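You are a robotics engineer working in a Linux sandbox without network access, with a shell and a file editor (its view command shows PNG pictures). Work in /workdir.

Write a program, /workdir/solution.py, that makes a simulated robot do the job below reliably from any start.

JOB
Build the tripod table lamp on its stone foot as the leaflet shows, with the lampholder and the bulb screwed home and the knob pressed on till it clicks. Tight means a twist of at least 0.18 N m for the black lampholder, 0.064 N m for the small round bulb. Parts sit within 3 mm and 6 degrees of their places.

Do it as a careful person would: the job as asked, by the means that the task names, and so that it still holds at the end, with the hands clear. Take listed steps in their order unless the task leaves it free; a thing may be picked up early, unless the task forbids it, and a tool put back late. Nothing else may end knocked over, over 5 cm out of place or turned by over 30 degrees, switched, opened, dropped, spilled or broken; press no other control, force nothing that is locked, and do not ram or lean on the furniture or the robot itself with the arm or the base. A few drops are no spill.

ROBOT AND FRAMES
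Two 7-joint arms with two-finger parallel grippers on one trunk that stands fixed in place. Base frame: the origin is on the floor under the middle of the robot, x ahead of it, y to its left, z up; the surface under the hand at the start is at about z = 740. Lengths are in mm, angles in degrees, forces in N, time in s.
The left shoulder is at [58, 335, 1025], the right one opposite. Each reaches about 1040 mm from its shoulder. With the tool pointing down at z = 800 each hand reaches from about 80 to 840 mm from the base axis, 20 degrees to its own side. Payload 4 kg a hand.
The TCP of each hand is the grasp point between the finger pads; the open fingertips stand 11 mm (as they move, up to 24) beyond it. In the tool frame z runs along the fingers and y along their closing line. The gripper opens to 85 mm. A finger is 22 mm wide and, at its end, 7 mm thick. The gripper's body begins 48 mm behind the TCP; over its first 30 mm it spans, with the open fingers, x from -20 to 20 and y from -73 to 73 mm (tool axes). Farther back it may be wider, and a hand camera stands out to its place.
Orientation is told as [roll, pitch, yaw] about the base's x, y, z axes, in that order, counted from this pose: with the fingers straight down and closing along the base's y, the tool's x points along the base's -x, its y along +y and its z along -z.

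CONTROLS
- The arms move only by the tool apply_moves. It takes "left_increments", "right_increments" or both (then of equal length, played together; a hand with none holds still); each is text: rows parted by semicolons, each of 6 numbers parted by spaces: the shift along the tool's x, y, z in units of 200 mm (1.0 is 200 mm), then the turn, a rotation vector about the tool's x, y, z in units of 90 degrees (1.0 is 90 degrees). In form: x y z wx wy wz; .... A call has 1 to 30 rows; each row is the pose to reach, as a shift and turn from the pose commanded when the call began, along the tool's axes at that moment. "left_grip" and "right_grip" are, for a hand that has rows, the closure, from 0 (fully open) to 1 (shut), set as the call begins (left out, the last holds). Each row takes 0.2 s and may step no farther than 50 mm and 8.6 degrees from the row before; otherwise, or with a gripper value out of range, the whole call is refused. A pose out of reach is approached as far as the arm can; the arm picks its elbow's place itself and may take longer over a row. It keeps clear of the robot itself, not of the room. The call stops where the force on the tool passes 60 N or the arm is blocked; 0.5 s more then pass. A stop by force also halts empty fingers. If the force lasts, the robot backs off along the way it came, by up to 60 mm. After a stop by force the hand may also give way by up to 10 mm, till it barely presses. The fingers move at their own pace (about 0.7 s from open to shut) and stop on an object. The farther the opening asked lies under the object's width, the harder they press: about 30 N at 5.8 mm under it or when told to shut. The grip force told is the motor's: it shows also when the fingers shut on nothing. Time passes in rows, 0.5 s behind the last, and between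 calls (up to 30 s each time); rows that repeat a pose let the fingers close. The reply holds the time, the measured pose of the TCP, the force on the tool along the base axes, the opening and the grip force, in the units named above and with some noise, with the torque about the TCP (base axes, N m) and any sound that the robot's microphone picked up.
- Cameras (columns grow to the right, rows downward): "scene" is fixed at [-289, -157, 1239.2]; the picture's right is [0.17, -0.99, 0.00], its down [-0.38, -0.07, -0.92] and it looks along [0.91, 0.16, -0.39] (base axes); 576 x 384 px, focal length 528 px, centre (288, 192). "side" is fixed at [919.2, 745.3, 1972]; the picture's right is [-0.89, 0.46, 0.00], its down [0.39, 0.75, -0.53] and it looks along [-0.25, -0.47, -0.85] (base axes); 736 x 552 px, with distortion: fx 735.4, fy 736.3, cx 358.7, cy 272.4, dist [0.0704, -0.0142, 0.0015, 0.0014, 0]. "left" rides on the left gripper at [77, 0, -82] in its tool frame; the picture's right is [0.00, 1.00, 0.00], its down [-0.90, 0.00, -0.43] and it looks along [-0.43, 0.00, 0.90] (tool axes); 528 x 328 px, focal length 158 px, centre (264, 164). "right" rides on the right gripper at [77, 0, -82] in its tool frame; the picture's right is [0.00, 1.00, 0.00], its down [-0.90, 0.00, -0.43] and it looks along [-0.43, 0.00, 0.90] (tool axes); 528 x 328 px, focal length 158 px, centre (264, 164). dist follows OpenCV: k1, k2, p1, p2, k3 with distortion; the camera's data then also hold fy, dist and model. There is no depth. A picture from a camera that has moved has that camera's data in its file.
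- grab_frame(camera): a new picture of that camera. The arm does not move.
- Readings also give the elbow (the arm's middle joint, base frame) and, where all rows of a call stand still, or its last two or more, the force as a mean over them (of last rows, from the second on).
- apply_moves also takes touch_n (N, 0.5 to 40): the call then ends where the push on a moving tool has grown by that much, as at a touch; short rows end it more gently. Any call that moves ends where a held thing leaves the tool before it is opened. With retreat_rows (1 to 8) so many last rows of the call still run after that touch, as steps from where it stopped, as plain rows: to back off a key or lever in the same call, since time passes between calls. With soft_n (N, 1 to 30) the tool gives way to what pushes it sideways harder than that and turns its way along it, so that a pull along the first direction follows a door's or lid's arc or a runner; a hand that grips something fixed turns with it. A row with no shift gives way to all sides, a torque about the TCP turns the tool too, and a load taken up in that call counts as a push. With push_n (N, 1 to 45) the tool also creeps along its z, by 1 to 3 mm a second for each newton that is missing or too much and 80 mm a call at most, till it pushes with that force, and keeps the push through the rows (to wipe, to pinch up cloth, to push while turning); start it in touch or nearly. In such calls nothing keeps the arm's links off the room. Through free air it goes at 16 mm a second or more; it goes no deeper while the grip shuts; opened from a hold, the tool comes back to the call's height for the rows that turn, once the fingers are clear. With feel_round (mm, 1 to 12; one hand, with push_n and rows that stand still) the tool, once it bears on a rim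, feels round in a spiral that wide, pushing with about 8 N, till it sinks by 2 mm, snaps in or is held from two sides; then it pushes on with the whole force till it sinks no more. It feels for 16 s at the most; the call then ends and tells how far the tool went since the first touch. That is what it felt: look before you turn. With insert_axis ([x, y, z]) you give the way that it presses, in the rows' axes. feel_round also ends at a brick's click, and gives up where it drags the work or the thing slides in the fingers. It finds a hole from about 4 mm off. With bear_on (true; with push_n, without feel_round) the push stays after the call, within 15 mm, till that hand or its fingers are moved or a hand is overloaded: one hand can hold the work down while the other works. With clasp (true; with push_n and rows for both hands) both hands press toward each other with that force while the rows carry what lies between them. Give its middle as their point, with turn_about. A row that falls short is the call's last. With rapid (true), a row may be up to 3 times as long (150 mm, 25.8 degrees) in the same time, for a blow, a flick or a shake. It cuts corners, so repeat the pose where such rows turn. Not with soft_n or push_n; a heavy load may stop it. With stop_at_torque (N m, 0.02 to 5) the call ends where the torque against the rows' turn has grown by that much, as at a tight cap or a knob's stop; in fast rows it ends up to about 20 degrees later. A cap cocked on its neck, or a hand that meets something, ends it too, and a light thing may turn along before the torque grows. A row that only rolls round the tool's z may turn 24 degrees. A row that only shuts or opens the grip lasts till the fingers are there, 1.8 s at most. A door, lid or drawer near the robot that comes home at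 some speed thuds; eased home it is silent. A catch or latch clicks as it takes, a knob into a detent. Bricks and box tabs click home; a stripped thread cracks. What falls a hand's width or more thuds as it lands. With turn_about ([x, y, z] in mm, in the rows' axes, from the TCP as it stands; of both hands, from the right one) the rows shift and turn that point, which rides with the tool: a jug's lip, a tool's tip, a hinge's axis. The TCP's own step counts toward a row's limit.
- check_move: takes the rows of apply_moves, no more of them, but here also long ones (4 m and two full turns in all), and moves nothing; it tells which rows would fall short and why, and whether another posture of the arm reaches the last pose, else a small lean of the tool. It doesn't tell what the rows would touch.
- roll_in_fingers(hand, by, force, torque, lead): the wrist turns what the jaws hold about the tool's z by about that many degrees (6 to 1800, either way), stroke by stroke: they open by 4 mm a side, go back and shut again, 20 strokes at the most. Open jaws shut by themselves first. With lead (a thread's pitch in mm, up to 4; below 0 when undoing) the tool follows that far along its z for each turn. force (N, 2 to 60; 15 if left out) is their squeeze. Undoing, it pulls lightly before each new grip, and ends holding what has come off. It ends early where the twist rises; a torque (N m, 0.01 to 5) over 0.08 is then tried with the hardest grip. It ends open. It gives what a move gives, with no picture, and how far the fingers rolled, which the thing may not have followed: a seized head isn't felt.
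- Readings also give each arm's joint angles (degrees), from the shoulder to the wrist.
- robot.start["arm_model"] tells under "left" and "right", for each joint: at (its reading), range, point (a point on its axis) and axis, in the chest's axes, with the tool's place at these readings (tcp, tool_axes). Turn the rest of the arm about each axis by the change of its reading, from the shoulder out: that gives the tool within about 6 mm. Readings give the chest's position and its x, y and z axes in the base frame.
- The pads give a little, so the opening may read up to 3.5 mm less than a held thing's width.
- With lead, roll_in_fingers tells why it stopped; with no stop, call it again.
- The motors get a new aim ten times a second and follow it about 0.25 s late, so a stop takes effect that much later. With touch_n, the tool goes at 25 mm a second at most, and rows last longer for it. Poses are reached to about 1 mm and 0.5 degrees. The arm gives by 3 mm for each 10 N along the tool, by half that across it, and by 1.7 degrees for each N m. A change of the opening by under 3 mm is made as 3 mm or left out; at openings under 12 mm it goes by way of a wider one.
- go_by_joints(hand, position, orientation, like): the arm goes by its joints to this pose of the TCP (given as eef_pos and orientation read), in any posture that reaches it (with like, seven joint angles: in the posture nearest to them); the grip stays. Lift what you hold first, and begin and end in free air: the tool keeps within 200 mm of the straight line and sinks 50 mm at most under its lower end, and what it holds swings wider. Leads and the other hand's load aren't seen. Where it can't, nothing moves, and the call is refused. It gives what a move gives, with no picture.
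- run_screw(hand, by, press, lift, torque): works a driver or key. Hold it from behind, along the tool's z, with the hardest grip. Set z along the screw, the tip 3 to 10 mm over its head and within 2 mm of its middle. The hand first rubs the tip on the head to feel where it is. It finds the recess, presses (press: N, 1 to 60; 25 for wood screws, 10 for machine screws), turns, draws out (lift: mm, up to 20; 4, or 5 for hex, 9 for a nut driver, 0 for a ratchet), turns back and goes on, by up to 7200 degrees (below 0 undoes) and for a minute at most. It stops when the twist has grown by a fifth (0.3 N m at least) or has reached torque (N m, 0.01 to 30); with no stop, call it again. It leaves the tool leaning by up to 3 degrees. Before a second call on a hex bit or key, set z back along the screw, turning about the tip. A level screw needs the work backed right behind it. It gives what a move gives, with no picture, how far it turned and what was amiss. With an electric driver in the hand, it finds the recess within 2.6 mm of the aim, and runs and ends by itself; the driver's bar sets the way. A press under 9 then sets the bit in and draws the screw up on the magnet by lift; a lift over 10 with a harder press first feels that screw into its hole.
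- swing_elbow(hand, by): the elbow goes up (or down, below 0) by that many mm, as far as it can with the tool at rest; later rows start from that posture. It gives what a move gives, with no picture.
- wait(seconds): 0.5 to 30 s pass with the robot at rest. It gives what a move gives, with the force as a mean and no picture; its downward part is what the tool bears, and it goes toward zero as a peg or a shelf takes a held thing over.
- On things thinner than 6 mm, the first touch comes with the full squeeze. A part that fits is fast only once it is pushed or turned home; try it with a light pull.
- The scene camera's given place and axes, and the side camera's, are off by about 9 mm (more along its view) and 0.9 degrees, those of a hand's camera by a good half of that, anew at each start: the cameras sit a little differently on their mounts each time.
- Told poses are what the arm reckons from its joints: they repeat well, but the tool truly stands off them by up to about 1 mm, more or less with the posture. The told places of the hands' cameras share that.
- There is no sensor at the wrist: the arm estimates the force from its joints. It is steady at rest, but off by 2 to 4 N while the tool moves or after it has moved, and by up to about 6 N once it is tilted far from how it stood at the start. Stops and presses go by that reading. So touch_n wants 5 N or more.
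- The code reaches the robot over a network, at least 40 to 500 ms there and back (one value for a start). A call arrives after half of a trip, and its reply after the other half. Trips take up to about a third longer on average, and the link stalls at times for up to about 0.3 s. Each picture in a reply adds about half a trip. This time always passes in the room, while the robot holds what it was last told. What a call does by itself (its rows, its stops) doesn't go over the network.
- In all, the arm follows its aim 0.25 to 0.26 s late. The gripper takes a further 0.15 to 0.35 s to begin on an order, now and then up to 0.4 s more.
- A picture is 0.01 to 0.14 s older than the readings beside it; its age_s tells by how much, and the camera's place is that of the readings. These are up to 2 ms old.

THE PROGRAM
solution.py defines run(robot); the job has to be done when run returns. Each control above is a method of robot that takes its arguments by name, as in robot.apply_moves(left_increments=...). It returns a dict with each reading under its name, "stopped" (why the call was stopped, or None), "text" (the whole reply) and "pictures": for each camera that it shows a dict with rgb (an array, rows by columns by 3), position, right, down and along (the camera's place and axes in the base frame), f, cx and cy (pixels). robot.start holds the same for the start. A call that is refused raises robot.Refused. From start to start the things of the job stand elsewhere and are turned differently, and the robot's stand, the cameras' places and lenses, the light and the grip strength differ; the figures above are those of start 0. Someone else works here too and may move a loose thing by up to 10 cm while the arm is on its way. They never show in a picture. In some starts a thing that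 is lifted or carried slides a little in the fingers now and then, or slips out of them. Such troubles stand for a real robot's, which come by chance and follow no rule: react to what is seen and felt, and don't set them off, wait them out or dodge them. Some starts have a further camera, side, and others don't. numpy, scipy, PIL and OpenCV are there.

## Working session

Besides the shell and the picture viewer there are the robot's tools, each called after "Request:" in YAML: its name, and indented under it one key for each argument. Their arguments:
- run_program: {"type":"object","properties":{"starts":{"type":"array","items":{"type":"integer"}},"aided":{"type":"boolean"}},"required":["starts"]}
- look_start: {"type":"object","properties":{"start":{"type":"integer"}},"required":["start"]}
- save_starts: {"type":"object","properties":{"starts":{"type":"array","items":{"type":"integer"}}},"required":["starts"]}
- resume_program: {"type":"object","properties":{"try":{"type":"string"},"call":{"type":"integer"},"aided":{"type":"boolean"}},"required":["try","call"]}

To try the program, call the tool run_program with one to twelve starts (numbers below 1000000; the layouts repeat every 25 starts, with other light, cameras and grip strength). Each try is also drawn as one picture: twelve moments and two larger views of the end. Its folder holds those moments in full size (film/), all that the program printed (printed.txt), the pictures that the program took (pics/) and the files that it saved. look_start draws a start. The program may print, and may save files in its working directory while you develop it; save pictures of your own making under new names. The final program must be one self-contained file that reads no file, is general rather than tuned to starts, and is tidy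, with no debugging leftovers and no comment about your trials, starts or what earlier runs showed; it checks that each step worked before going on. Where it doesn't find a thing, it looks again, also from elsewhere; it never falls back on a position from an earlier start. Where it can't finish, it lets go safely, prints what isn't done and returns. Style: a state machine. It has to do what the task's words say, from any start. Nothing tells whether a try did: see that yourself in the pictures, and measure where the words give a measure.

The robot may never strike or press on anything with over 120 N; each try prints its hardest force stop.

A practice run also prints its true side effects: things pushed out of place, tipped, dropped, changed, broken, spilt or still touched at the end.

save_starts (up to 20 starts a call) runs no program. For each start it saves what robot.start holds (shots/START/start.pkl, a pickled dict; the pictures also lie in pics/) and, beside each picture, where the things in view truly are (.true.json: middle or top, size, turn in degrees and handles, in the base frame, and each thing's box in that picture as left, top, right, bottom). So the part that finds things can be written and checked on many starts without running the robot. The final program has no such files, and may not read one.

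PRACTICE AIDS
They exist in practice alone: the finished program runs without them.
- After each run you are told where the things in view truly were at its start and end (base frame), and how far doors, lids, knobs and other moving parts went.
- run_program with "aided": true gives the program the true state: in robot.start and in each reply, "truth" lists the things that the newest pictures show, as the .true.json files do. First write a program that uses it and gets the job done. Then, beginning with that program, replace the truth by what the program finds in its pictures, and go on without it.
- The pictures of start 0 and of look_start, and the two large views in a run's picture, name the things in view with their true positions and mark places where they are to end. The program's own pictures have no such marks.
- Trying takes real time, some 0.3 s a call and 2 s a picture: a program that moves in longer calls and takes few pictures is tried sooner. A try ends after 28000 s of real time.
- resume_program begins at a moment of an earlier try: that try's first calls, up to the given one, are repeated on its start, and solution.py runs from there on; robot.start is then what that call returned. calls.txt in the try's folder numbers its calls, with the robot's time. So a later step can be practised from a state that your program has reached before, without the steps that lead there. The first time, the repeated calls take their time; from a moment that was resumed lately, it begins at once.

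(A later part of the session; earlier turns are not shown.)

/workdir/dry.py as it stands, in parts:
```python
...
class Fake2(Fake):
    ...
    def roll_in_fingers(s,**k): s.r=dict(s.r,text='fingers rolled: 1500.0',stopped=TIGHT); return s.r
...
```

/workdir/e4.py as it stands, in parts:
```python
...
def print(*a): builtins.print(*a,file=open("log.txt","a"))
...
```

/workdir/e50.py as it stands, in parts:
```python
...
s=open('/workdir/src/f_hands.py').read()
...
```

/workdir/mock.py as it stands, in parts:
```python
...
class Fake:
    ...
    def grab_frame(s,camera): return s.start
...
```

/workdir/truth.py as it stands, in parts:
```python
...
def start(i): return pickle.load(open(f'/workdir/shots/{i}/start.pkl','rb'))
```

```bash
cd /workdir; sed -n 225,318p src/c_vision.py; cat src/g_bench.py
```

```text
        block, miss, weight = np.vstack(blocks)[:, free], np.concatenate(misses), np.concatenate(weights)
        move, prior = np.zeros(free.sum()), 1 / spread[free] ** 2
        for _ in range(6):
            robust = weight / (1 + ((miss - block @ move) / max(0.35, reach / 4)) ** 2)
            stiffness = block.T @ (block * robust[:, None]) + np.diag(prior)
            move = np.linalg.solve(stiffness, block.T @ (robust * miss) - prior * state[free])
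        step = np.zeros(len(spread))
        step[free] = move
        state += step
        for k, thing in enumerate(things):
            shift, spin = axes @ step[6 * k:6 * k + 3], turn(axes @ step[6 * k + 3:6 * k + 6])
            thing.frame = Frame(centres[k] + shift + spin @ (thing.frame.p - centres[k]), spin @ thing.frame.R)
            centres[k] = centres[k] + shift
        for k, mount in enumerate(mounts):
            mount.offset = state[first_mount + 7 * k:first_mount + 7 * k + 7].copy()


def seat_camera(views):
    """A first fit of one camera's mount: to the fingers, which alone stay the same in all its pictures."""
    view = copy.copy(views[0])
    view.image = np.percentile([v.image for v in views], 60, axis=0).astype(np.float32)
    tries = []
    for along in (0, -9, 9):
        view.mount.offset = np.r_[0, 0, along, np.zeros(4)]
        fit([view], {}, (12, 8, 5, 3, 2), mounts=[view.mount])
        tries.append((support([view], Thing("pads", view.tool, pads_shape(view.opening)))[0], view.mount.offset))
    view.mount.offset = max(tries, key=lambda entry: entry[0])[1]
    view.mount.known = True


def support(views, thing, others=(), slack=1.0):
    """The share of a thing's edges that the pictures show where they should be, and how many were in view."""
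    hits = []
    for view in views:
        edges = view.edges(thing, slack + 0.5, others)
        hits.append((np.abs(edges.shift) < slack) * np.clip((edges.strength - 4) / 5, 0, 1))
    hits = np.concatenate(hits)
    return (float(hits.mean()) if len(hits) else 0.0), len(hits)


SLIDES = grid(np.arange(-6, 6.1, 0.5), np.arange(-8, 12.1), [0], np.arange(-10, 10.1))
ROLLS = grid([0], [0], np.arange(-14, 14.1), np.arange(-14, 14.1))
SLIDE_SPREAD = np.array([2.5, 4.0, 4.0, 4.0])


class Imprint:
    """The edges of a held part just as the hand's own camera first saw them, to tell later how it has slid.

    A slide is a shift along the tool's x and z, and a turn about its closing line. The round bulb can roll about x as well.
    """

    def __init__(self, view, load):
        self.shape, self.rolls = WHOLE[load.kind], load.kind == "bulb"
        edges = view.edges(Thing(load.name, load.frame, self.shape), 2.0)
        pull, sure = view.pulls(edges.points, edges.normals)[0], np.clip((edges.strength - 4) / 6, 0, 1)
        self.points = load.frame.into(edges.points + pull * (sure * edges.shift / np.sum(pull ** 2, axis=1))[:, None])
        self.normals, self.yellow = edges.normals, edges.step @ YELLOW > 0.9
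        self.weights = np.where(self.yellow, 4.0, 0.4 + 0.6 * sure)

    def motions(self, hold, slides):
        """The shifts and the turning matrices of these slides."""
        turns = Rotation.from_rotvec(np.insert(slides[:, 2:], 2, 0, axis=1), degrees=True).as_matrix()
        pivot = hold.out(UP * GLOBE_MIDDLE) * self.rolls
        return np.insert(slides[:, :2], 1, 0, axis=1) + pivot - turns @ pivot, turns

    def scores(self, view, hold, slides, touch):
        shifts, turns = self.motions(hold, slides)
        pixels = view.project(view.tool.out(hold.out(self.points) @ turns.swapaxes(1, 2) + shifts[:, None]))[0]
        rgb = np.array([view.rgb_at(pixels + self.normals * k) for k in (-1.5, -0.5, 0.5, 1.5)])
        inner, edge, outer = np.linalg.norm(np.diff(rgb, axis=0), axis=-1)
        centred = np.exp(-0.8 * ((outer - inner) / (edge + 3)) ** 2) * np.clip(2 * edge / (inner + outer + 1e-3), 0, 1) ** 2
        evidence = centred * edge / (edge + 8)
        eyes = hold.into(np.einsum("sij,si->sj", turns, view.mount.frame.p - shifts))
        for k in np.flatnonzero(self.yellow):
            yellowness = np.log((rgb[::3, :, k, :2].mean(axis=-1) + 15) / (rgb[::3, :, k, 2] + 15))
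            evidence[:, k] *= np.clip((yellowness[0] - yellowness[1] - 0.02) / 0.06, 0, 1)
            evidence[:, k] *= ~self.shape.solids[-1].hides(eyes, self.points[k], 1.0)
        scores = 40 * evidence @ self.weights / self.weights.sum() - 0.5 * np.sum((slides / SLIDE_SPREAD) ** 2, axis=1)
        if touch:
            misses = touch[0].out(turns @ hold.p + shifts)[:, 2] - touch[1]
            scores -= np.minimum(0.5 * (misses / 1.2) ** 2, 4.5)
        return scores

    def slide(self, view, hold, touch=None):
        """The likeliest slide from this hold, and by how much it beats none. A touch is a tool pose and the part's height in it."""
        best, fine = np.zeros(4), np.linspace(-1, 1, 9)
        near = grid(fine, fine, fine[::2] if self.rolls else [0], fine)
        for steps in (SLIDES, *[ROLLS] * self.rolls, 1.1 * near, 0.4 * near):
            scores = self.scores(view, hold, best + steps, touch)
            best = best + steps[scores.argmax()]
        (shift,), (axes,) = self.motions(hold, best[None])
        return Frame(shift, axes), scores.max() - self.scores(view, hold, 0.4 * near, touch).max()




# ---------------------------------------------------------------- getting about and finding things

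# Where to look for the foot: the hand, and the bearing and distance from its shoulder.
OVERVIEWS = ((0, -25, 600), (0, 15, 480), (1, 20, 600), (1, -20, 520), (0, 55, 480), (1, 50, 480))
# What is looked for, and how: the spacing of the places and the turns that are tried, and the least match of colours and edges.
SEARCHES = {"foot": (8, (0,), 1.1), "leaflet": (10, range(0, 360, 5), 1.3), "shade": (6, (0,), 1.0),
            "board": (6, range(0, 360, 8), 0.85), "rack": (6, range(0, 360, 8), 1.25),
            "tube": (4, (0,), 1.2), "cup": (5, (0,), 1.2), "collar": (5, (0,), 1.25)}
KIT_SPREAD, MOVE_SPREAD, FALL_SPREAD = 480, 150, 250
ROUND_ABOUT = [0 * UP] + [heading(way) * 140 for way in (0, 120, 240)]
GLIMPSED, RECOGNISED, UNMISTAKABLE = 1.3, 1.4, 1.6  # ratings
OVERHEAD = 325  # the least height of a camera over the table at which the fingers clear the foot's rod


class Moved(Trouble):
    """A thing is not where it was last seen."""

    def __init__(self, name):
        super().__init__("the %s is not where it was" % name)
        self.name = name


def seats(scene, name):
    """The free places where a part can stand in something, as (base, slot)."""
    part = PARTS[name]
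    return part.homes(scene) + [("foot", path[0].shifted(UP * (part.rest - part.seat))) for path in part.paths(scene)]


def gone(view, thing, others, slack=1.0):
    """Whether a picture shows too few of a thing's edges for it to be there."""
    share, count = support([view], thing, others, slack)
    return count >= 10 and share < 0.42 - 3 / count


def rating(views, thing, others):
    """How well the pictures show a thing where it is, by its colours and its edges."""
    share, count = support(views, thing, others)
    return 1.5 * likeness(views, thing.shape, thing.frame.p[None], thing.frame.R)[0] + share * count / (count + 8)


def settle(scene, views, names, mounts=()):
    """Fits these things, with what stands in them, to the pictures; one that they do not show well stays where it was."""
    groups = [scene.group(name) for name in names]
    for reaches in ((4, 3, 2), (2, 1.5, 1.5)) if groups else ():
        fit(views, dict.fromkeys(groups, ON_TABLE), reaches, scene.standing(), mounts=mounts)
    for group in groups:
        log("settle", group.name, group.frame.p - scene[group.name].frame.p, group.frame.yaw, *support(views, group, scene.standing()))  #dbg
        if support(views, group, scene.standing())[0] > 0.55:
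            scene.place(group.name, group.frame)


def variants(views, thing, inner):
    """A thing that may be propped up on something: as guessed, tipped to suit the colours, and a leg rolled over from there too."""
    yield thing.at(thing.frame)
    tipped = thing.at(tumbled(views, thing, inner.out(WHOLE[thing.kind].middle)))
    yield tipped
    if thing.kind == "leg":
        yield thing.at(tipped.frame * inner * LEG_ROLL * inner.inverse())


def sightings(scene, name, views, centre, half):
    """Where the pictures may show a part that could lie anyhow round this place: (rating, frame), the likeliest first."""
    part, kind, others, close = PARTS[name], name.split()[0], scene.standing(), half < 100
    places = Heights(scene.cloud(["leaflet"]), margin=5).surfaces(area(centre, half, 3 if close else 4.5, TABLE_Z))
    guesses, seated, found, props = [], [], [], cKDTree(scene.cloud())
    for base, slot in seats(scene, name):
        thing, rocks = Thing(name, scene[base].frame * slot), base == "rack"
        if norm((thing.frame.out(WHOLE[kind].middle) - centre)[:2]) < half + 40:
            guesses.append((thing.at(thing.frame), Frame()))
            fit(views, {thing: (0.7, 0.7, 1, 3 * rocks, 0, 1)}, (8, 5, 3) * rocks + (2, 1.5), others, thing.frame.R)
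            seated.append((rating(views, thing, others) + 0.3 * close, thing.frame))
    for shape, inner in RESTS[kind][not part.stands:]:
        for turns in np.arange(0, 360, 10 if part is LEG else 30).reshape(2, -1) if 1 < inner.lean < 179 else [[0]]:
            frames = scan(views, shape, places, yaws(turns), 4 - close - (len(turns) > 1))
            guesses += [(Thing(name, frame, shape), inner) for frame in frames]
    for thing, inner in guesses:
        fit(views, {thing: ON_TABLE}, (4, 3), others)
        if name in MARKS:
            turn_by_marks(views, thing, *MARKS[name])
        fit(views, {thing: ON_TABLE}, (2, 1.5), others)
        found.append((rating(views, thing, others), thing.frame * inner))
        for loose in variants(views, thing, inner) if close else ():
            fit(views, {loose: (8, 8, 8, 15, 15, 15)}, (6, 4, 3, 2, 1.5), others, pivot=inner.out(WHOLE[kind].middle))
            cloud = (loose.frame * inner).out(WHOLE[kind].cloud)
            rise = cloud[:, 2].min() - TABLE_Z
            doubt = 0.05 if props.query(cloud)[0].min() < 7 else 0.3 if rise > 2 else 0.15
            found.append((rating(views, loose, others) - doubt - 0.1 * max(0.0, -2 - rise), loose.frame * inner))
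    parts = cKDTree(scene.cloud(set(scene.things) - set(PARTS)))
    found = [(quality - np.mean(parts.query(frame.out(WHOLE[kind].cloud))[0] < 3), frame) for quality, frame in found]
    return sorted(seated + found, key=lambda entry: -entry[0])


def right_way_round(views, thing, others, before):
    """The thing's frame, or that with its ends swapped: whichever the pictures show, else the one that points as it did before."""
    ends, axis = [thing.frame, thing.frame * thing.shape.flip], unit(thing.shape.middle)
    if thing.kind in EITHER_WAY_UP:
        return min(ends, key=lambda frame: frame.lean)
    marks = []
    for frame in ends:
        end = Thing(thing.name, frame, ENDS["leg"] if thing.kind == "leg" else thing.shape)
        fit(views, {end: (1.5,) * 6}, (2, 1.5, 1.5), others, pivot=thing.shape.middle)
        end.shape = ENDS[thing.kind]
        seen = [support(views, end, others, slack) for slack in (0.4, 0.7, 1.0)]
        habit = (25 if thing.kind == "leg" else 3) * (frame.R @ axis) @ (before.R @ axis)
        marks.append(np.mean([(share - 0.3) * count for share, count in seen]) + habit)
    log("ends", np.array(marks))  #dbg
    return ends[np.argmax(marks)]


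class Bench:
    """The two hands and the scene they work in."""

    def __init__(self, robot):
        self.robot, self.scene = robot, Scene()
        self.hands = [Hand(robot, "left"), Hand(robot, "right")]
        self.busy, self.doubts, self.fallen = list(self.hands), [], set()

    def nearest(self, point):
        return min(self.hands, key=lambda hand: norm(hand.shoulder - point))

    def other(self, hand):
        return self.hands[hand is self.hands[0]]

    def cross(self, hand, goal):
        """Goes over everything to the lowest free place above the goal."""
        heights, skin = Heights(self.scene.cloud(), self.scene.unseen_top), hand.skin
        start, end = hand.aim, hand.unwound(goal)
        for _ in range(3):
            start, end = (hand.within_reach(heights.above(pose, skin)) for pose in (start, end))
        route = find_route(hand, start, end, skin, heights)
        if route is None:
            raise Trouble("the %s hand has no free way" % hand.side)
        rise, crossing, descent, roomy = route
        for stretch, step in (([start] + rise, 20), (crossing, 45 if roomy else 20), (descent, 20)):
            if stretch and (len(stretch) > 1 or norm(stretch[0].p - hand.aim.p) > 1):
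                sinking = stretch[-1].p[2] < min(hand.aim.p[2], hand.aloft(stretch[-1]).p[2]) - 10
                pace = GENTLY if sinking else {"step": step}
                hand.sweep(thinned(hand.aim, stretch, step, step / 5.5), turn_step=step / 5.5, **pace)

    def park(self, hand):
        if not (hand.wound_up and hand.straighten()):
            self.cross(hand, hand.parked())
            hand.go_by_joints(hand.aim, PLAIN_POSTURE)

    def travel(self, hand, goal):
        for other in self.busy:
            if other is not hand:
                self.park(other)
        self.busy = [hand]
        if hand.wound_up and norm(goal.p - hand.aim.p) + abs(wrap(goal.azimuth - hand.aim.azimuth)) > 60:
            hand.straighten()
        self.cross(hand, goal)

    def approach(self, hand, goal):
        self.travel(hand, goal)
        if norm(goal.p - hand.aim.p) > 1:
            hand.move(goal, **GENTLY)

    def look_at(self, hand, point, twist, height, tilt=25, beyond=0):
        """A picture from this height over a point of the table and so far beyond it, or as near to that as is free and in reach."""
        azimuth = bearing(point - hand.shoulder) + twist
        eye = np.array([point[0], point[1], TABLE_Z + height]) + heading(azimuth) * beyond
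        pose = Pose(eye - tool_axes(azimuth, tilt) @ CAMERA_MOUNT.p, azimuth, tilt)
        self.travel(hand, hand.within_reach(hand.unwound(pose), 8))
        return hand.look()

    def look_round(self, hand, point, height=430, beyond=0):
        views = [self.look_at(hand, point, twist, height, beyond=beyond) for twist in (-75, 0, 75)]
        if not hand.mount.known:
            seat_camera(views)
        return views

    def find(self, name, views, centre, half):
        """Looks for a thing that stands on the table, in these pictures and round a place; tells whether they show it."""
        scene = self.scene
        thing = scene.group(name) if name in scene.things else joined(name, Frame(), TRAYS.get(name, {}))
        others, with_legs = scene.standing(thing.members), name == "foot" and thing.members & set(RACK_SLOTS)
        spacing, turns, least = (6, range(-56, 57, 8), 0.85) if with_legs else SEARCHES[name]
        for view in views if "leaflet" in scene.things else ():
            view.blank(scene["leaflet"])
        places = Heights(scene.cloud(thing.members), margin=5).free(area(centre, half, spacing, TABLE_Z))
        found = []
        for frame in scan(views, thing.shape, places, yaws(thing.frame.yaw + np.array(turns))):
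            candidate = thing.at(frame)
            if name in MARKS and not with_legs:
                fit(views, {candidate: ON_TABLE}, (4, 3), others)
                turn_by_marks(views, candidate, *MARKS[name])
            fit(views, {candidate: ON_TABLE}, (4, 3, 2), others)
            colours = likeness(views, thing.shape, candidate.frame.p[None], candidate.frame.R)[0]
            found.append((colours + support(views, candidate, others, 1.5)[0], candidate.frame))
        quality, frame = max(found, key=lambda entry: entry[0])
        log("find", name, frame.p, frame.yaw, np.array([q for q, _ in found]))  #dbg
        if quality > least:
            fresh = name not in scene.things
            scene.place(name, frame)
            for rider, slot in TRAYS.get(name, {}).items() if fresh else ():
                scene.seat(rider, name, slot)
        return quality > least

    def find_foot(self):
        """Finds the foot; gives the hand that has looked at it and its pictures."""
        for index, way, distance in OVERVIEWS:
            spot = self.hands[index].shoulder + heading(way) * distance
            views = [self.look_at(self.hands[index], spot, 0, 445)]
            guess = scan(views, SHAPES["foot"], area(spot, 450, 8, TABLE_Z), [EYE], 1)[0].p
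            log("overview", guess, likeness(views, SHAPES["foot"], guess[None]))  #dbg
            if likeness(views, SHAPES["foot"], guess[None])[0] > 0.45:
                hand = self.nearest(guess)
                views = self.look_round(hand, guess)
                if self.find("foot", views, guess, MOVE_SPREAD):
                    return hand, views
        raise Trouble("the foot is nowhere to be seen")

    def survey(self):
        """Finds all things of the job."""
        self.busy = [hand for hand in self.busy if not hand.straighten()]
        hand, views = self.find_foot()
        centre, seen = self.scene["foot"].frame.p, list(views)
        spots = [centre + heading(bearing(centre) + way) * 260 for way in (90, 180, -90, 0)]
        while True:
            missing = [name for name in SEARCHES if name not in self.scene.things and not self.find(name, seen, centre, KIT_SPREAD)]
            if not missing:
                break
            if not spots:
                raise Trouble("not to be seen: the " + ", the ".join(missing))
            seen = views + self.look_round(self.nearest(spots[0]), spots.pop(0), 400)
        self.scene.mark_ground()
        views = self.calibrate(hand, views)
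        for twist in (60, -60, 120, -120):
            views.append(self.look_at(hand, self.scene["foot"].frame.p, twist, OVERHEAD))
            self.confirm(views[-1:], "foot", 5)
            if turn_by_shaft(views[6:], self.scene["foot"]):
                return
        raise Trouble("the knob's shaft is not to be seen")

    def calibrate(self, hand, views=None):
        """Fits the camera's mount to pictures of the things from far and near; gives these pictures."""
        scene = self.scene
        hand.set_opening(FULL_OPENING)
        views = views or self.look_round(hand, scene["foot"].frame.p, 400)
        views += [self.look_at(hand, scene["board"].frame.p, twist, 200, 10) for twist in (70, -70, 0)]
        views.append(self.look_at(hand, scene["foot"].frame.p, 0, OVERHEAD))
        seat_camera(views)
        settle(scene, views, [group.name for group in scene.groups(["leaflet"])], [hand.mount])
        log("mount", hand.side, hand.mount.offset)  #dbg
        hand.mount.fitted = True
        return views

    def ready(self, hand):
        """Tells whether the hand's camera was calibrated already, and sees to it if not."""
        was_fitted = hand.mount.fitted
        if not was_fitted:
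            self.calibrate(hand)
        return was_fitted

    def search(self, hand, name):
        """Looks for a thing that is no longer where it was: from above that place, then from round about."""
        centre = self.scene[name].frame.p
        for shift in ROUND_ABOUT:
            if self.find(name, self.look_round(hand, centre + shift, 380, -180 * bool(hand.load)), centre, MOVE_SPREAD + norm(shift)):
                return
        raise Trouble("the %s is nowhere to be seen" % name)

    def clear_view(self, hand):
        self.travel(hand, hand.aloft(hand.aim))
        if not hand.load:
            hand.set_opening(FULL_OPENING)

    def examine(self, hand, name, frame):
        """Takes a close look at a part that seems to be at this frame; tells whether it is thereabouts, and notes how."""
        scene, shape, part = self.scene, WHOLE[name.split()[0]], PARTS[name]
        middle = frame.out(shape.middle)
        scene.place(name, frame, shape)
        self.clear_view(hand)
        views = [self.look_at(hand, middle, twist, middle[2] - TABLE_Z + 140, tilt, beyond)
                 for twist, tilt, beyond in ((-135, 0, 77), (-45, 0, 77), (0, 15, 0), (45, 0, 77), (135, 0, 77))]
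        del scene.things[name]
        settle(scene, views, [base for base in ("foot", *TRAYS) if norm((scene[base].frame.p - middle)[:2]) < 100])
        quality, frame = sightings(scene, name, views, middle, 45)[0]
        log("examine", name, quality, frame.out(shape.middle), "lean %.1f" % frame.lean, "axis", frame.R[:, 2])  #dbg
        witness(self, name, views, frame)  #dbg
        if quality < RECOGNISED:
            return False
        scene.place(name, right_way_round(views, Thing(name, frame, shape), scene.standing(), scene.last_seen[name]), shape)
        if name in MARKS:
            turn_by_marks(views, scene[name], *MARKS[name])
        for base, slot in seats(scene, name):
            off = (scene[base].frame * slot).inverse() * scene[name].frame
            sunk, square = np.clip(off.p[2], part.seat - part.rest, 0), off.lean < 8 and (part is not LEG or abs(off.yaw) < 15)
            if square and norm(off.p[:2]) < 3 and abs(off.p[2] - sunk) < 3.5:
                scene.seat(name, base, slot.shifted(UP * sunk) if base == "foot" else slot * off)
                log("seated", name, base, off.p, off.lean)  #dbg
        return True

    def seek(self, hand, name):
        """Finds a part that is not in the scene: where it was last seen, or from above that place, or from round about."""
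        scene, last = self.scene, self.scene.last_seen[name]
        if not hand.load and name not in self.fallen and self.examine(hand, name, last):
            return
        self.fallen.discard(name)
        self.clear_view(hand)
        for shift, known in [(shift, scene.standing()) for shift in ROUND_ABOUT] + [(0 * UP, [scene["leaflet"]])]:
            views = self.look_round(hand, last.p + shift, 350, -50)
            for view, thing in itertools.product(views, known):
                view.blank(thing)
            tried = []
            for quality, frame in sightings(scene, name, views, last.p + shift, FALL_SPREAD):
                middle = frame.out(WHOLE[name.split()[0]].middle)
                if quality > GLIMPSED and len(tried) < 3 and all(norm(middle - other) > 35 for other in tried):
                    log("glimpse", name, quality, middle, frame.lean)  #dbg
                    tried.append(middle)
                    if hand.load and quality > UNMISTAKABLE:
                        return scene.place(name, frame, WHOLE[name.split()[0]])
                    if not hand.load and self.examine(hand, name, frame):
                        return
        raise Hopeless("the %s is nowhere to be seen" % name)

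    def confirm(self, views, name, turning=2.0):
        """Fits a thing, and what it stands with, to these pictures. The newest of them must show it."""
        scene = self.scene
        group, others = scene.group(scene.base_of(name)), scene.standing()
        before = group.frame  #dbg
        fit(views, {group: (*ON_TABLE[:5], turning)}, (4, 3, 2, 1.5), others)
        log("confirm", group.name, group.frame.p - before.p, wrap(group.frame.yaw - before.yaw), *support(views[-1:], group, others))  #dbg
        if gone(views[-1], group, others):
            raise Moved(group.name)
        scene.place(group.name, group.frame)
        if name != group.name:
            thing, play = scene[name].at(scene[name].frame), 0.3 if name in RACK_SLOTS else 2.0
            fit(views, {thing: (play, play, 0, 0, 0, 0)}, (2, 1.5, 1.5), others)
            if group.name == "rack" and gone(views[-1], thing, others):
                fit(views, {thing: (play, play, 0, 3, 0, 0)}, (8, 5, 3, 2, 1.5), others, thing.frame.R)
            log("confirm", name, thing.frame.p - scene[name].frame.p, *support(views[-1:], thing, others))  #dbg
            if gone(views[-1], thing, others):
                raise Moved(name)
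            scene.seat(name, group.name, group.frame.inverse() * thing.frame)

    def mind_neighbours(self, view, name):
        """Checks that the things round this one are still where they were."""
        scene = self.scene
        singles = [scene[rider] for rider in scene.slots("board")]
        for thing in scene.groups(["leaflet"]) + singles:
            near = norm(thing.frame.p - scene[name].frame.p) < 300
            if near and self.doubts.count(thing.name) < 3 and gone(view, thing, scene.standing(), 2.0):
                log("neighbour", thing.name, *support([view], thing, scene.standing(), 2.0))  #dbg
                self.doubts.append(thing.name)
                raise Moved(thing.name)
```

```bash
cd /workdir; sed -n '505,521p;2700,2712p' runs/044_start286/calls.txt | tr '\n' ';'; cat > solution.py <<'E'
def run(robot):
    print(robot.start["text"])
    for k in range(2):
        r = robot.roll_in_fingers(hand="left", by=720, force=20, torque=0.125, lead=2.8)
        print("-----", r["stopped"]); print(r["text"])
    robot.grab_frame(camera="left"); robot.grab_frame(camera="side"); robot.grab_frame(camera="scene")
E
```

```text
505 1097.7 s apply_moves;506 1098.9 s wait;507 1099.1 s grab_frame;508 1102.5 s apply_moves;509 1104.7 s apply_moves;510 1105.9 s wait;511 1106.1 s grab_frame;512 1107.4 s apply_moves;513 1108.6 s wait;514 1108.8 s grab_frame;515 1110.0 s apply_moves;516 1111.1 s apply_moves;517 1112.4 s apply_moves;518 1113.5 s apply_moves;519 1116.6 s apply_moves;520 1141.0 s roll_in_fingers;521 1143.2 s roll_in_fingers;2700 5909.9 s roll_in_fingers;2701 5912.1 s roll_in_fingers;2702 5914.3 s roll_in_fingers;2703 5915.8 s apply_moves;2704 5917.5 s apply_moves;2705 5918.4 s go_by_joints;2706 5920.1 s wait;2707 5921.0 s apply_moves;2708 5922.3 s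 apply_moves;2709 5923.2 s apply_moves;2710 5924.7 s apply_moves;2711 5925.9 s wait;2712 5926.1 s grab_frame;
```

Request:
resume_program:
  try: "044_start286"
  call: 519

```text
start 286: the program ran to its end; ended at 1144 s after 5 calls; force stops 0; side effects: none; picture: runs/045_start286/film.png
truly, at the start (base frame, mm): stone lamp foot middle [496.0, 365.0, 825.0], turned -178.0 degrees; oak lamp leg middle [281.0, 404.0, 804.0], turned -51.0 degrees; oak lamp leg middle [314.0, 430.0, 804.0], turned -51.0 degrees; oak lamp leg middle [347.0, 457.0, 804.0], turned -51.0 degrees; brass leg collar middle [495.0, 551.0, 748.0], turned -63.0 degrees; walnut bead middle [265.0, 242.0, 766.0], turned -84.0 degrees; brass neck sleeve middle [271.0, 182.0, 766.0], turned -84.0 degrees; brass lamp cup middle [418.0, 651.0, 746.0], turned -68.0 degrees; cream cover sleeve middle [329.0, 248.0, 774.0], turned -84.0 degrees; opal diffuser tube middle [312.0, 616.0, 786.0], turned -86.0 degrees; navy lampshade middle [589.0, 147.0, 787.0], turned -110.0 degrees; black lampholder middle [335.0, 189.0, 775.0], turned -84.0 degrees; small round bulb middle [341.0, 129.0, 779.0], turned -84.0 degrees; black dimmer knob middle [277.0, 123.0, 766.0], turned -84.0 degrees; lamp fittings board middle [303.0, 186.0, 753.0], turned -84.0 degrees; leg rack middle [316.0, 428.0, 751.0], turned -51.0 degrees
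truly, at the end (base frame, mm): stone lamp foot middle [495.0, 364.0, 825.0], turned -179.0 degrees; oak lamp leg middle [521.0, 380.0, 805.0], turned 31.0 degrees; oak lamp leg middle [495.0, 334.0, 805.0], turned -89.0 degrees; oak lamp leg middle [469.0, 379.0, 805.0], turned 152.0 degrees; brass leg collar middle [495.0, 364.0, 857.0], turned 43.0 degrees; walnut bead middle [495.0, 365.0, 873.0], turned 170.0 degrees; brass lamp cup middle [494.0, 364.0, 904.0], turned -150.0 degrees; cream cover sleeve middle [495.0, 365.0, 916.0], turned -149.0 degrees; opal diffuser tube middle [312.0, 616.0, 786.0], turned -86.0 degrees; navy lampshade middle [589.0, 147.0, 787.0], turned -110.0 degrees; black lampholder middle [495.0, 364.0, 917.0], turned -146.0 degrees; small round bulb middle [774.0, 201.0, 756.0], turned 125.0 degrees; black dimmer knob middle [494.0, 411.0, 771.0], turned 16.0 degrees; leg rack middle [316.0, 428.0, 751.0], turned -52.0 degrees; lamp leaflet middle [765.0, 502.0, 873.0], turned -92.0 degrees; lamp fittings board middle [303.0, 186.0, 753.0], turned -84.0 degrees
t_opening: 38.1
left_gripper_force: 38.7
left_joint angles: [-30.2, 25.0, -37.0, 91.3, 15.1, 69.2, -10.2]
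left_elbow: [207.0, 423.0, 1408.0]
right_eef_pos: [340.1, -663.0, 1140.0]
right_orientation: [0.2, -0.1, 130.2]
right_wrist_force: [1.2, 0.2, -0.8]
right_torque: [-0.25, 0.36, 0.17]
right_opening: 42.0
right_gripper_force: 0.0
right_joint angles: [-49.6, 16.8, 0.5, 69.2, 0.1, 94.0, 0.3]
right_elbow: [134.9, -425.9, 1428.1]
left joints allow a turn about the tool's z of: [230.0, -180.0]
chest position: [-0.1, -0.0, 1024.8]
chest axes: [[1.0, 0.0, 0.0], [0.0, 1.0, 0.0001], [0.0, -0.0001, 1.0]]
stopped in row 11 (left hand): the force on the tool changed by as much as was asked; the commanded pose now lies on the row's line, as far along as the tool got
----- the grip shut on nothing
t: 1141.0
left_eef_pos: [495.4, 368.0, 988.9]
left_orientation: [0.5, -0.4, 150.7]
left_wrist_force: [1.2, 0.1, 0.1]
left_mean force: [1.19, 0.12, 0.12]
left_torque: [-0.07, 0.23, 0.0]
left_opening: 0.0
left_gripper_force: 26.4
left_joint angles: [-30.4, 25.2, -36.9, 90.6, 15.5, 70.0, 19.9]
left_elbow: [209.0, 424.9, 1406.9]
right_eef_pos: [340.1, -663.0, 1140.1]
right_orientation: [0.2, 0.0, 130.2]
right_wrist_force: [0.9, -0.1, 1.5]
right_mean force: [0.85, -0.04, 1.42]
right_torque: [-0.02, 0.27, 0.05]
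right_opening: 42.0
right_gripper_force: 0.1
right_joint angles: [-49.6, 16.8, 0.5, 69.2, 0.1, 94.0, 0.3]
right_elbow: [134.9, -425.9, 1428.1]
chest position: [-0.1, 0.1, 1024.8]
chest axes: [[1.0, 0.0, 0.0], [0.0, 1.0, 0.0], [0.0, 0.0, 1.0]]
heard: thud
fingers rolled: 210.0
strokes: 2
stopped: the grip shut on nothing
----- the jaws are shut, and hold nothing
t: 1143.2
left_eef_pos: [495.4, 368.0, 988.9]
left_orientation: [0.5, -0.3, 150.7]
left_wrist_force: [1.2, 0.1, 0.2]
left_mean force: [1.21, 0.12, 0.13]
left_torque: [-0.08, 0.23, 0.01]
left_opening: 0.0
left_gripper_force: 26.0
left_joint angles: [-30.4, 25.2, -36.9, 90.6, 15.5, 70.0, 19.9]
left_elbow: [209.0, 424.9, 1406.9]
right_eef_pos: [340.1, -663.0, 1140.1]
right_orientation: [0.2, 0.0, 130.2]
right_wrist_force: [0.9, 0.0, 1.4]
right_mean force: [0.87, -0.02, 1.4]
right_torque: [-0.04, 0.26, 0.06]
right_opening: 42.0
right_gripper_force: 0.0
right_joint angles: [-49.6, 16.8, 0.5, 69.2, 0.1, 94.0, 0.3]
right_elbow: [134.9, -425.9, 1428.1]
chest position: [-0.1, 0.1, 1024.8]
chest axes: [[1.0, 0.0, 0.0], [0.0, 1.0, 0.0], [0.0, 0.0, 1.0]]
fingers rolled: 0.0
strokes: 0
stopped: the jaws are shut, and hold nothing
```

```bash
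cd /workdir; cat > tmp/mm.py <<'E'
import sys,cv2,numpy as np
run=sys.argv[1]; names=sys.argv[2].split(','); box=eval(sys.argv[3]); sc=float(sys.argv[4]); cols=int(sys.argv[5])
ims=[]
for n in names:
    im=cv2.imread('runs/%s/pics/%s.png'%(run,n))[box[1]:box[3],box[0]:box[2]]
    im=cv2.resize(im,None,fx=sc,fy=sc,interpolation=cv2.INTER_CUBIC); cv2.putText(im,n,(4,16),0,0.6,(0,255,255),1); ims.append(im)
while len(ims)%cols: ims.append(ims[0]*0)
cv2.imwrite(sys.argv[6] if len(sys.argv)>6 else 'tmp/m.png',np.vstack([np.hstack(ims[i:i+cols]) for i in range(0,len(ims),cols)]))
E
python3 tmp/mm.py 044_start286 546_left,551_left,558_left,562_left,565_left,2795_left "(184,120,344,280)" 3 3 tmp/m.png
python3 tmp/mm.py 044_start287 509_left,513_left,518_left,525_left,552_left,559_left,565_left,571_left,583_left "(164,60,364,260)" 2.4 3 tmp/m2.png
```

```text
(no output)
```

View /workdir/tmp/m.png

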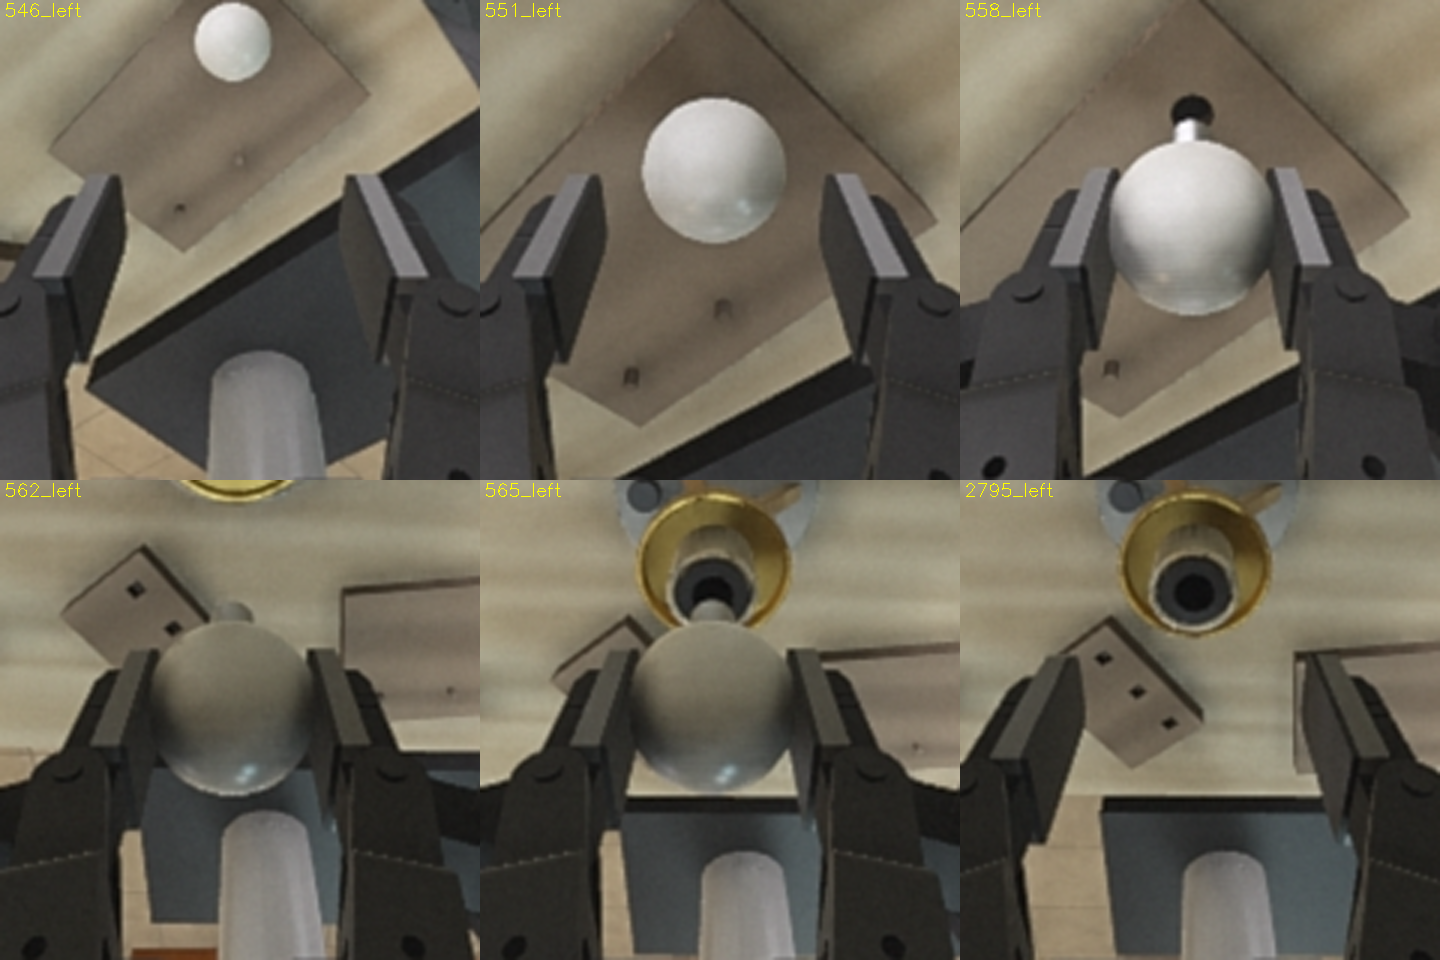

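View /workdir/tmp/m2.png

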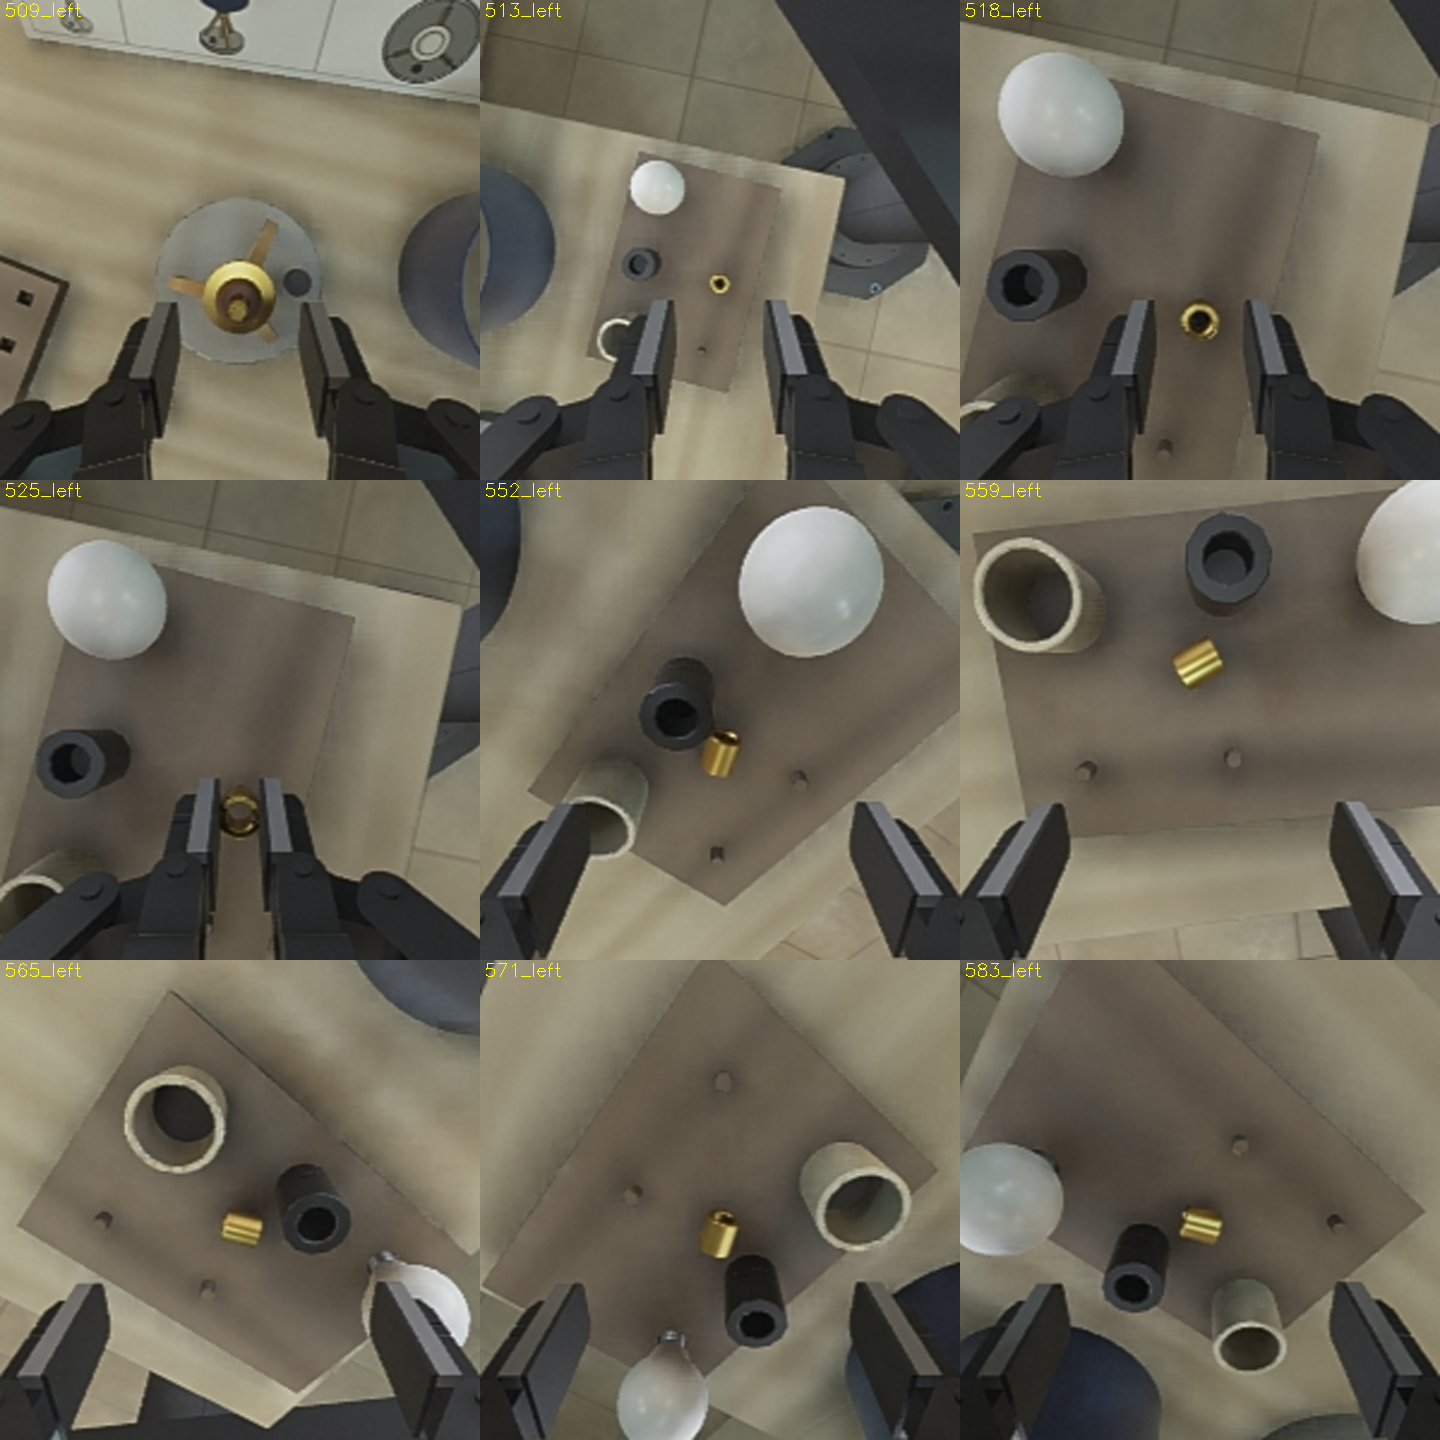

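```bash
cd /workdir; cat runs/0[34]*/log.txt 2>/dev/null | grep " rolled " | sed 's/^[^ ]* rolled [0-9.]* //; s/\[.*//; s/[0-9.]\+/N/g' | sort | uniq -c; cat ed.py; cat hooks.py | head -120
```

```text
    102 None 
      5 it turns too hard, or the strokes slip, at about N N m 
     68 the twist at the wrist rose to the torque asked for 
def sub(f,a,b,n=1):
    f='/workdir/src/'+f.replace('.py','')+'.py' if '/' not in f else f
    s=open(f).read(); assert s.count(a)>=1,(f,a); open(f,'w').write(s.replace(a,b) if n==0 else s.replace(a,b,n))
import pickle,time,builtins,os,sys,traceback
np.set_printoptions(precision=2,suppress=True,linewidth=170)
SHOTS=[]; T0=time.time(); TAG=['']
def log(*a):
    builtins.print('[%d|%d]'%(time.time()-T0,len(SHOTS)),*[('%.2f'%x if isinstance(x,float) else x) for x in a],file=open('log.txt','a'))
def keep(hand,picture):
    SHOTS.append(dict(tag=TAG[0],cam=hand.side,pic=picture,last={k:v for k,v in hand.reply.items() if k not in('pictures','text','truth')},mount=hand.mount.offset.copy(),load=hand.load and (hand.load.name,hand.hold.p,hand.hold.R),known=hand.mount.known))
def dump():
    pickle.dump(SHOTS,open('shots.pkl','wb'))
def note(hand,what=''):
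    r=hand.reply; snd=[l for l in r['text'].splitlines() if 'sound' in l.lower() or 'heard' in l.lower()]
    log(what,hand.side,'p',hand.tool.p,'d',hand.tool.p-hand.aim.p,'F',hand.force,'op',hand.opening,'g',hand.read('gripper_force'),'stop',r['stopped'],snd,'J',np.round(hand.read('joint angles')).astype(int),'ease %.0f tw %.0f'%(hand.ease(hand.aim),hand.twist(hand.aim)))
class Traced:
    def __init__(s,robot): s.robot=robot; s.start=robot.start; s.Refused=robot.Refused; s.n=0; s.truth=None
    def __getattr__(s,name):
        f=getattr(s.robot,name)
        def call(**k):
            r=f(**k); s.n+=1
            if name=='grab_frame':
                txt='#%d'%len(SHOTS); T=r.get('truth'); s.truth=T.get('things',T) if isinstance(T,dict) else T
            else:
                h=k.get('hand') or ('left' if 'left_increments' in k else 'right' if 'right_increments' in k else None)
                a={x:(('%d rows -> '%(y.count(';')+1))+str(np.array([float(q) for q in y.split(';')[-1].split()])*[200,200,200,90,90,90]) if x.endswith('increments') else y) for x,y in k.items()}
                extra=[l for l in r['text'].splitlines() if not l.startswith(('left_','right_','chest','t: ','left joints allow','right joints allow'))]
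                txt='%s'%a
                if h and h+'_eef_pos' in r: txt+='\n      => t%s p%s o%s F%s T%s op%s J%s'%(r['t'],r[h+'_eef_pos'],r[h+'_orientation'],r[h+'_wrist_force'],r[h+'_torque'],r[h+'_opening'],np.round(r[h+'_joint angles']).astype(int))
                if extra: txt+='\n      !! '+' | '.join(extra)
            builtins.print(s.n,name,txt,file=open('trace.txt','a'))
            return r
        return call

def start_no():
    try: return int(os.getcwd().split('start')[-1])
    except Exception: return 0

def fr(f): return None if f is None else (f.p,f.R)
def unfr(f): return None if f is None else Frame(*f)
def checkpoint(J,state):
    B=J.fitter; name=state.__name__
    if name not in('site','choose','insert','fasten','recover','take_stock'): return
    P=J.plan
    d=dict(n=B.robot.n,state=name,things={k:fr(t.frame) for k,t in B.scene.things.items()},riders={k:(b,fr(f)) for k,(b,f) in B.scene.riders.items()},top=B.scene.unseen_top,ground=B.scene.ground and B.scene.ground.corners,
       hands=[dict(aim=(h.aim.p,h.aim.azimuth,h.aim.tilt),mount=(h.mount.offset,h.mount.known,h.mount.fitted),load=h.load and h.load.name,hold=fr(h.hold),slid=h.slid,imprint=h.load and h.imprint and {k:v for k,v in h.imprint.__dict__.items() if k!='shape'},held_at=h.held_at) for h in B.hands],busy=[h.side for h in B.busy],
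       plan=P and (P.worth,P.hand.side,fr(P.grip),P.width,P.wide,P.spin,P.base,[fr(f) for f in P.path]),whole=[k for k,t in B.scene.things.items() if t.shape is WHOLE.get(t.kind)],last_seen={k:fr(f) for k,f in B.scene.last_seen.items()},fallen=B.fallen,trouble=J.trouble and (type(J.trouble).__name__,str(J.trouble),getattr(J.trouble,'name',None)),
       plain={k:v for k,v in J.__dict__.items() if isinstance(v,(bool,int,float,str,list,set))})
    fn='ck_%03d_%s_%s.pkl'%(B.robot.n,name,(J.to_do or [''])[0].replace(' ',''))
    pickle.dump(d,open(fn,'wb'))
    if name in('choose','recover'): dump()
def restore(J,d):
    B=J.fitter; B.scene.unseen_top=d['top']; B.scene.ground=None if d.get('ground') is None else Solid(d['ground'])
    for k,f in d['things'].items(): B.scene.place(k,unfr(f),WHOLE[k.split()[0]] if k in d.get('whole',()) else None)
    B.scene.riders={k:(b,unfr(f)) for k,(b,f) in d['riders'].items()}
    for h,s in zip(B.hands,d['hands']):
        h.aim=Pose(*s['aim']); h.mount.offset,h.mount.known,h.mount.fitted=s['mount']; h.load=s['load'] and Thing(s['load'],Frame()); h.hold=unfr(s['hold']); h.slid=s.get('slid',False); h.held_at=s['held_at']
        if s.get('imprint'): h.imprint=Imprint.__new__(Imprint); h.imprint.__dict__.update(s['imprint']); h.imprint.shape=WHOLE[h.load.kind]
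    B.busy=[h for h in B.hands if h.side in d['busy']]; B.robot.n=d['n']; J.__dict__.update(d['plain']); B.fallen=d.get('fallen',set()); B.scene.last_seen={k:unfr(f) for k,f in d.get('last_seen',{}).items()}
    if d['plan'] and len(d['plan'])==5: w,side,g,sp,path=d['plan']; p=PARTS[J.name]; d['plan']=(w,side,g,p.width,p.wide,sp,'foot',path)
    if d['plan']: w,side,g,wd,wi,sp,base,path=d['plan']; J.plan=Plan(w,next(h for h in B.hands if h.side==side),unfr(g),wd,wi,sp,base,[unfr(f) for f in path])
    if d['trouble']: c,m,n=d['trouble']; J.trouble=Moved(n) if c=='Moved' else globals().get(c,Trouble)(m)
    for h in B.hands: h.rest()
    return getattr(J,d['state'])
LOOKS=[]
NAMES={'knob':'knob','collar':'collar','bead':'bead','sleeve':'neck sleeve','cup':'cup','holder':'lampholder','cover':'cover','bulb':'bulb','tube':'tube','shade':'lampshade','leg':'lamp leg'}
def witness(B,name,views,frame):
    kind=name.split()[0]; m=frame.out(WHOLE[kind].middle); sc=B.scene
    T=[t for t in getattr(B.robot,'truth',None) or [] if NAMES[kind] in t['name']]
    t=min(T,key=lambda t:norm(t['centre']-m),default=None)
    if t: log('   true',np.array(t['centre']),'tilt',t['tilt'],'yaw',t['yaw'],'err',m-t['centre'])
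    LOOKS.append(dict(name=name,shots=(len(SHOTS)-len(views),len(SHOTS)),true=t,frame=fr(frame),things={k:fr(x.frame) for k,x in sc.things.items()},riders={k:(b,fr(x)) for k,(b,x) in sc.riders.items()},last=fr(sc.last_seen[name])))
    pickle.dump(LOOKS,open('looks.pkl','wb'))
def describe(J):
    P=J.plan
    if P.base!='foot':
        pick=levelled(spun(J.scene[J.name].frame,P.spin)*P.grip).tilt if J.name in J.scene.things else None
        log('retrieve',J.name,'to',P.base,P.path[0].p,'lean %.0f'%P.path[0].lean,'pick',pick,'put',levelled(P.path[0]*P.grip).tilt,'width',P.width,'worth',P.worth)
def run(robot):
    J=Job(Traced(robot))
    if CK:
        first=restore(J,CK); J.survey=first
    try: J.run()
    except Exception: log(traceback.format_exc())
    log('END',J.to_do); dump()
```

```bash
cd /workdir; grep -A2 "turns too hard" runs/0[34]*/log.txt | cut -c1-170; sed -n 1,177p src/d_arm.py | grep -n "def \|^class" | head -50
```

```text
runs/035_start181/log.txt:[808|78] rolled 1503.00 it turns too hard, or the strokes slip, at about 0.29 N m [479.5 338.2 941.8]
runs/035_start181/log.txt-[830|78] rolled 1520.00 the twist at the wrist rose to the torque asked for [479.2 338.3 941.8]
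runs/035_start181/log.txt-[833|79] confirm foot [-0.57 -0.2   0.  ] -1.31 0.76 182
--
runs/040_start241/log.txt:[748|69] rolled 1521.00 it turns too hard, or the strokes slip, at about 0.33 N m [641.9  35.  942.3]
runs/040_start241/log.txt-[765|69] rolled 1523.00 the twist at the wrist rose to the torque asked for [641.8  34.7 942.4]
runs/040_start241/log.txt-[767|70] confirm foot [-1.02  0.41  0.  ] -4.66 0.72 173
--
runs/041_start250/log.txt:[1280|81] rolled 1521.00 it turns too hard, or the strokes slip, at about 0.32 N m [617.9 -24.9 942. ]
runs/041_start250/log.txt-[1297|81] rolled 1523.00 the twist at the wrist rose to the torque asked for [617.8 -24.7 942. ]
runs/041_start250/log.txt-[1300|82] confirm foot [-0.34  0.81  0.  ] -7.85 0.84 187
--
runs/041_start260/log.txt:[1039|85] rolled 1502.00 it turns too hard, or the strokes slip, at about 0.32 N m [494.3 355.2 940.4]
runs/041_start260/log.txt-[1057|85] rolled 1503.00 the twist at the wrist rose to the torque asked for [494.1 355.3 940.4]
runs/041_start260/log.txt-[1059|86] confirm foot [0.03 0.24 0.  ] -0.79 0.75 229
--
runs/041_start267/log.txt:[1148|73] rolled 1527.00 it turns too hard, or the strokes slip, at about 0.32 N m [553.2 -71.1 941.2]
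runs/041_start267/log.txt-[1165|73] rolled 1529.00 the twist at the wrist rose to the torque asked for [553.2 -71.1 941.3]
runs/041_start267/log.txt-[1168|74] confirm foot [-0.17  0.83  0.  ] -1.38 0.82 197
11:def rows_text(rows):
15:class Arm:
18:    def __init__(self, robot, side):
28:    def read(self, key):
32:    def tool(self):
37:    def opening(self):
41:    def force(self):
44:    def measured(self):
52:    def trim(self, point=(0, 0, 0)):
60:    def wrist(self, pose):
63:    def bearing_to(self, pose):
66:    def twist(self, pose):
70:    def unwound(self, pose):
74:    def ease(self, pose):
90:    def polar(self, pose):
95:    def from_polar(self, polar, least=0.0):
108:    def within_reach(self, pose, least=0.0):
111:    def poses_along(self, waypoints, step, turn_step):
120:    def rows_to(self, poses):
128:    def play(self, poses, opening=None, **options):
145:    def follow(self, waypoints, step=45.0, turn_step=8.2, opening=None, **options):
156:    def set_opening(self, opening):
159:    def rest(self, seconds=0.5):
162:    def go_by_joints(self, pose, like):
174:    def reset_aim(self):
```

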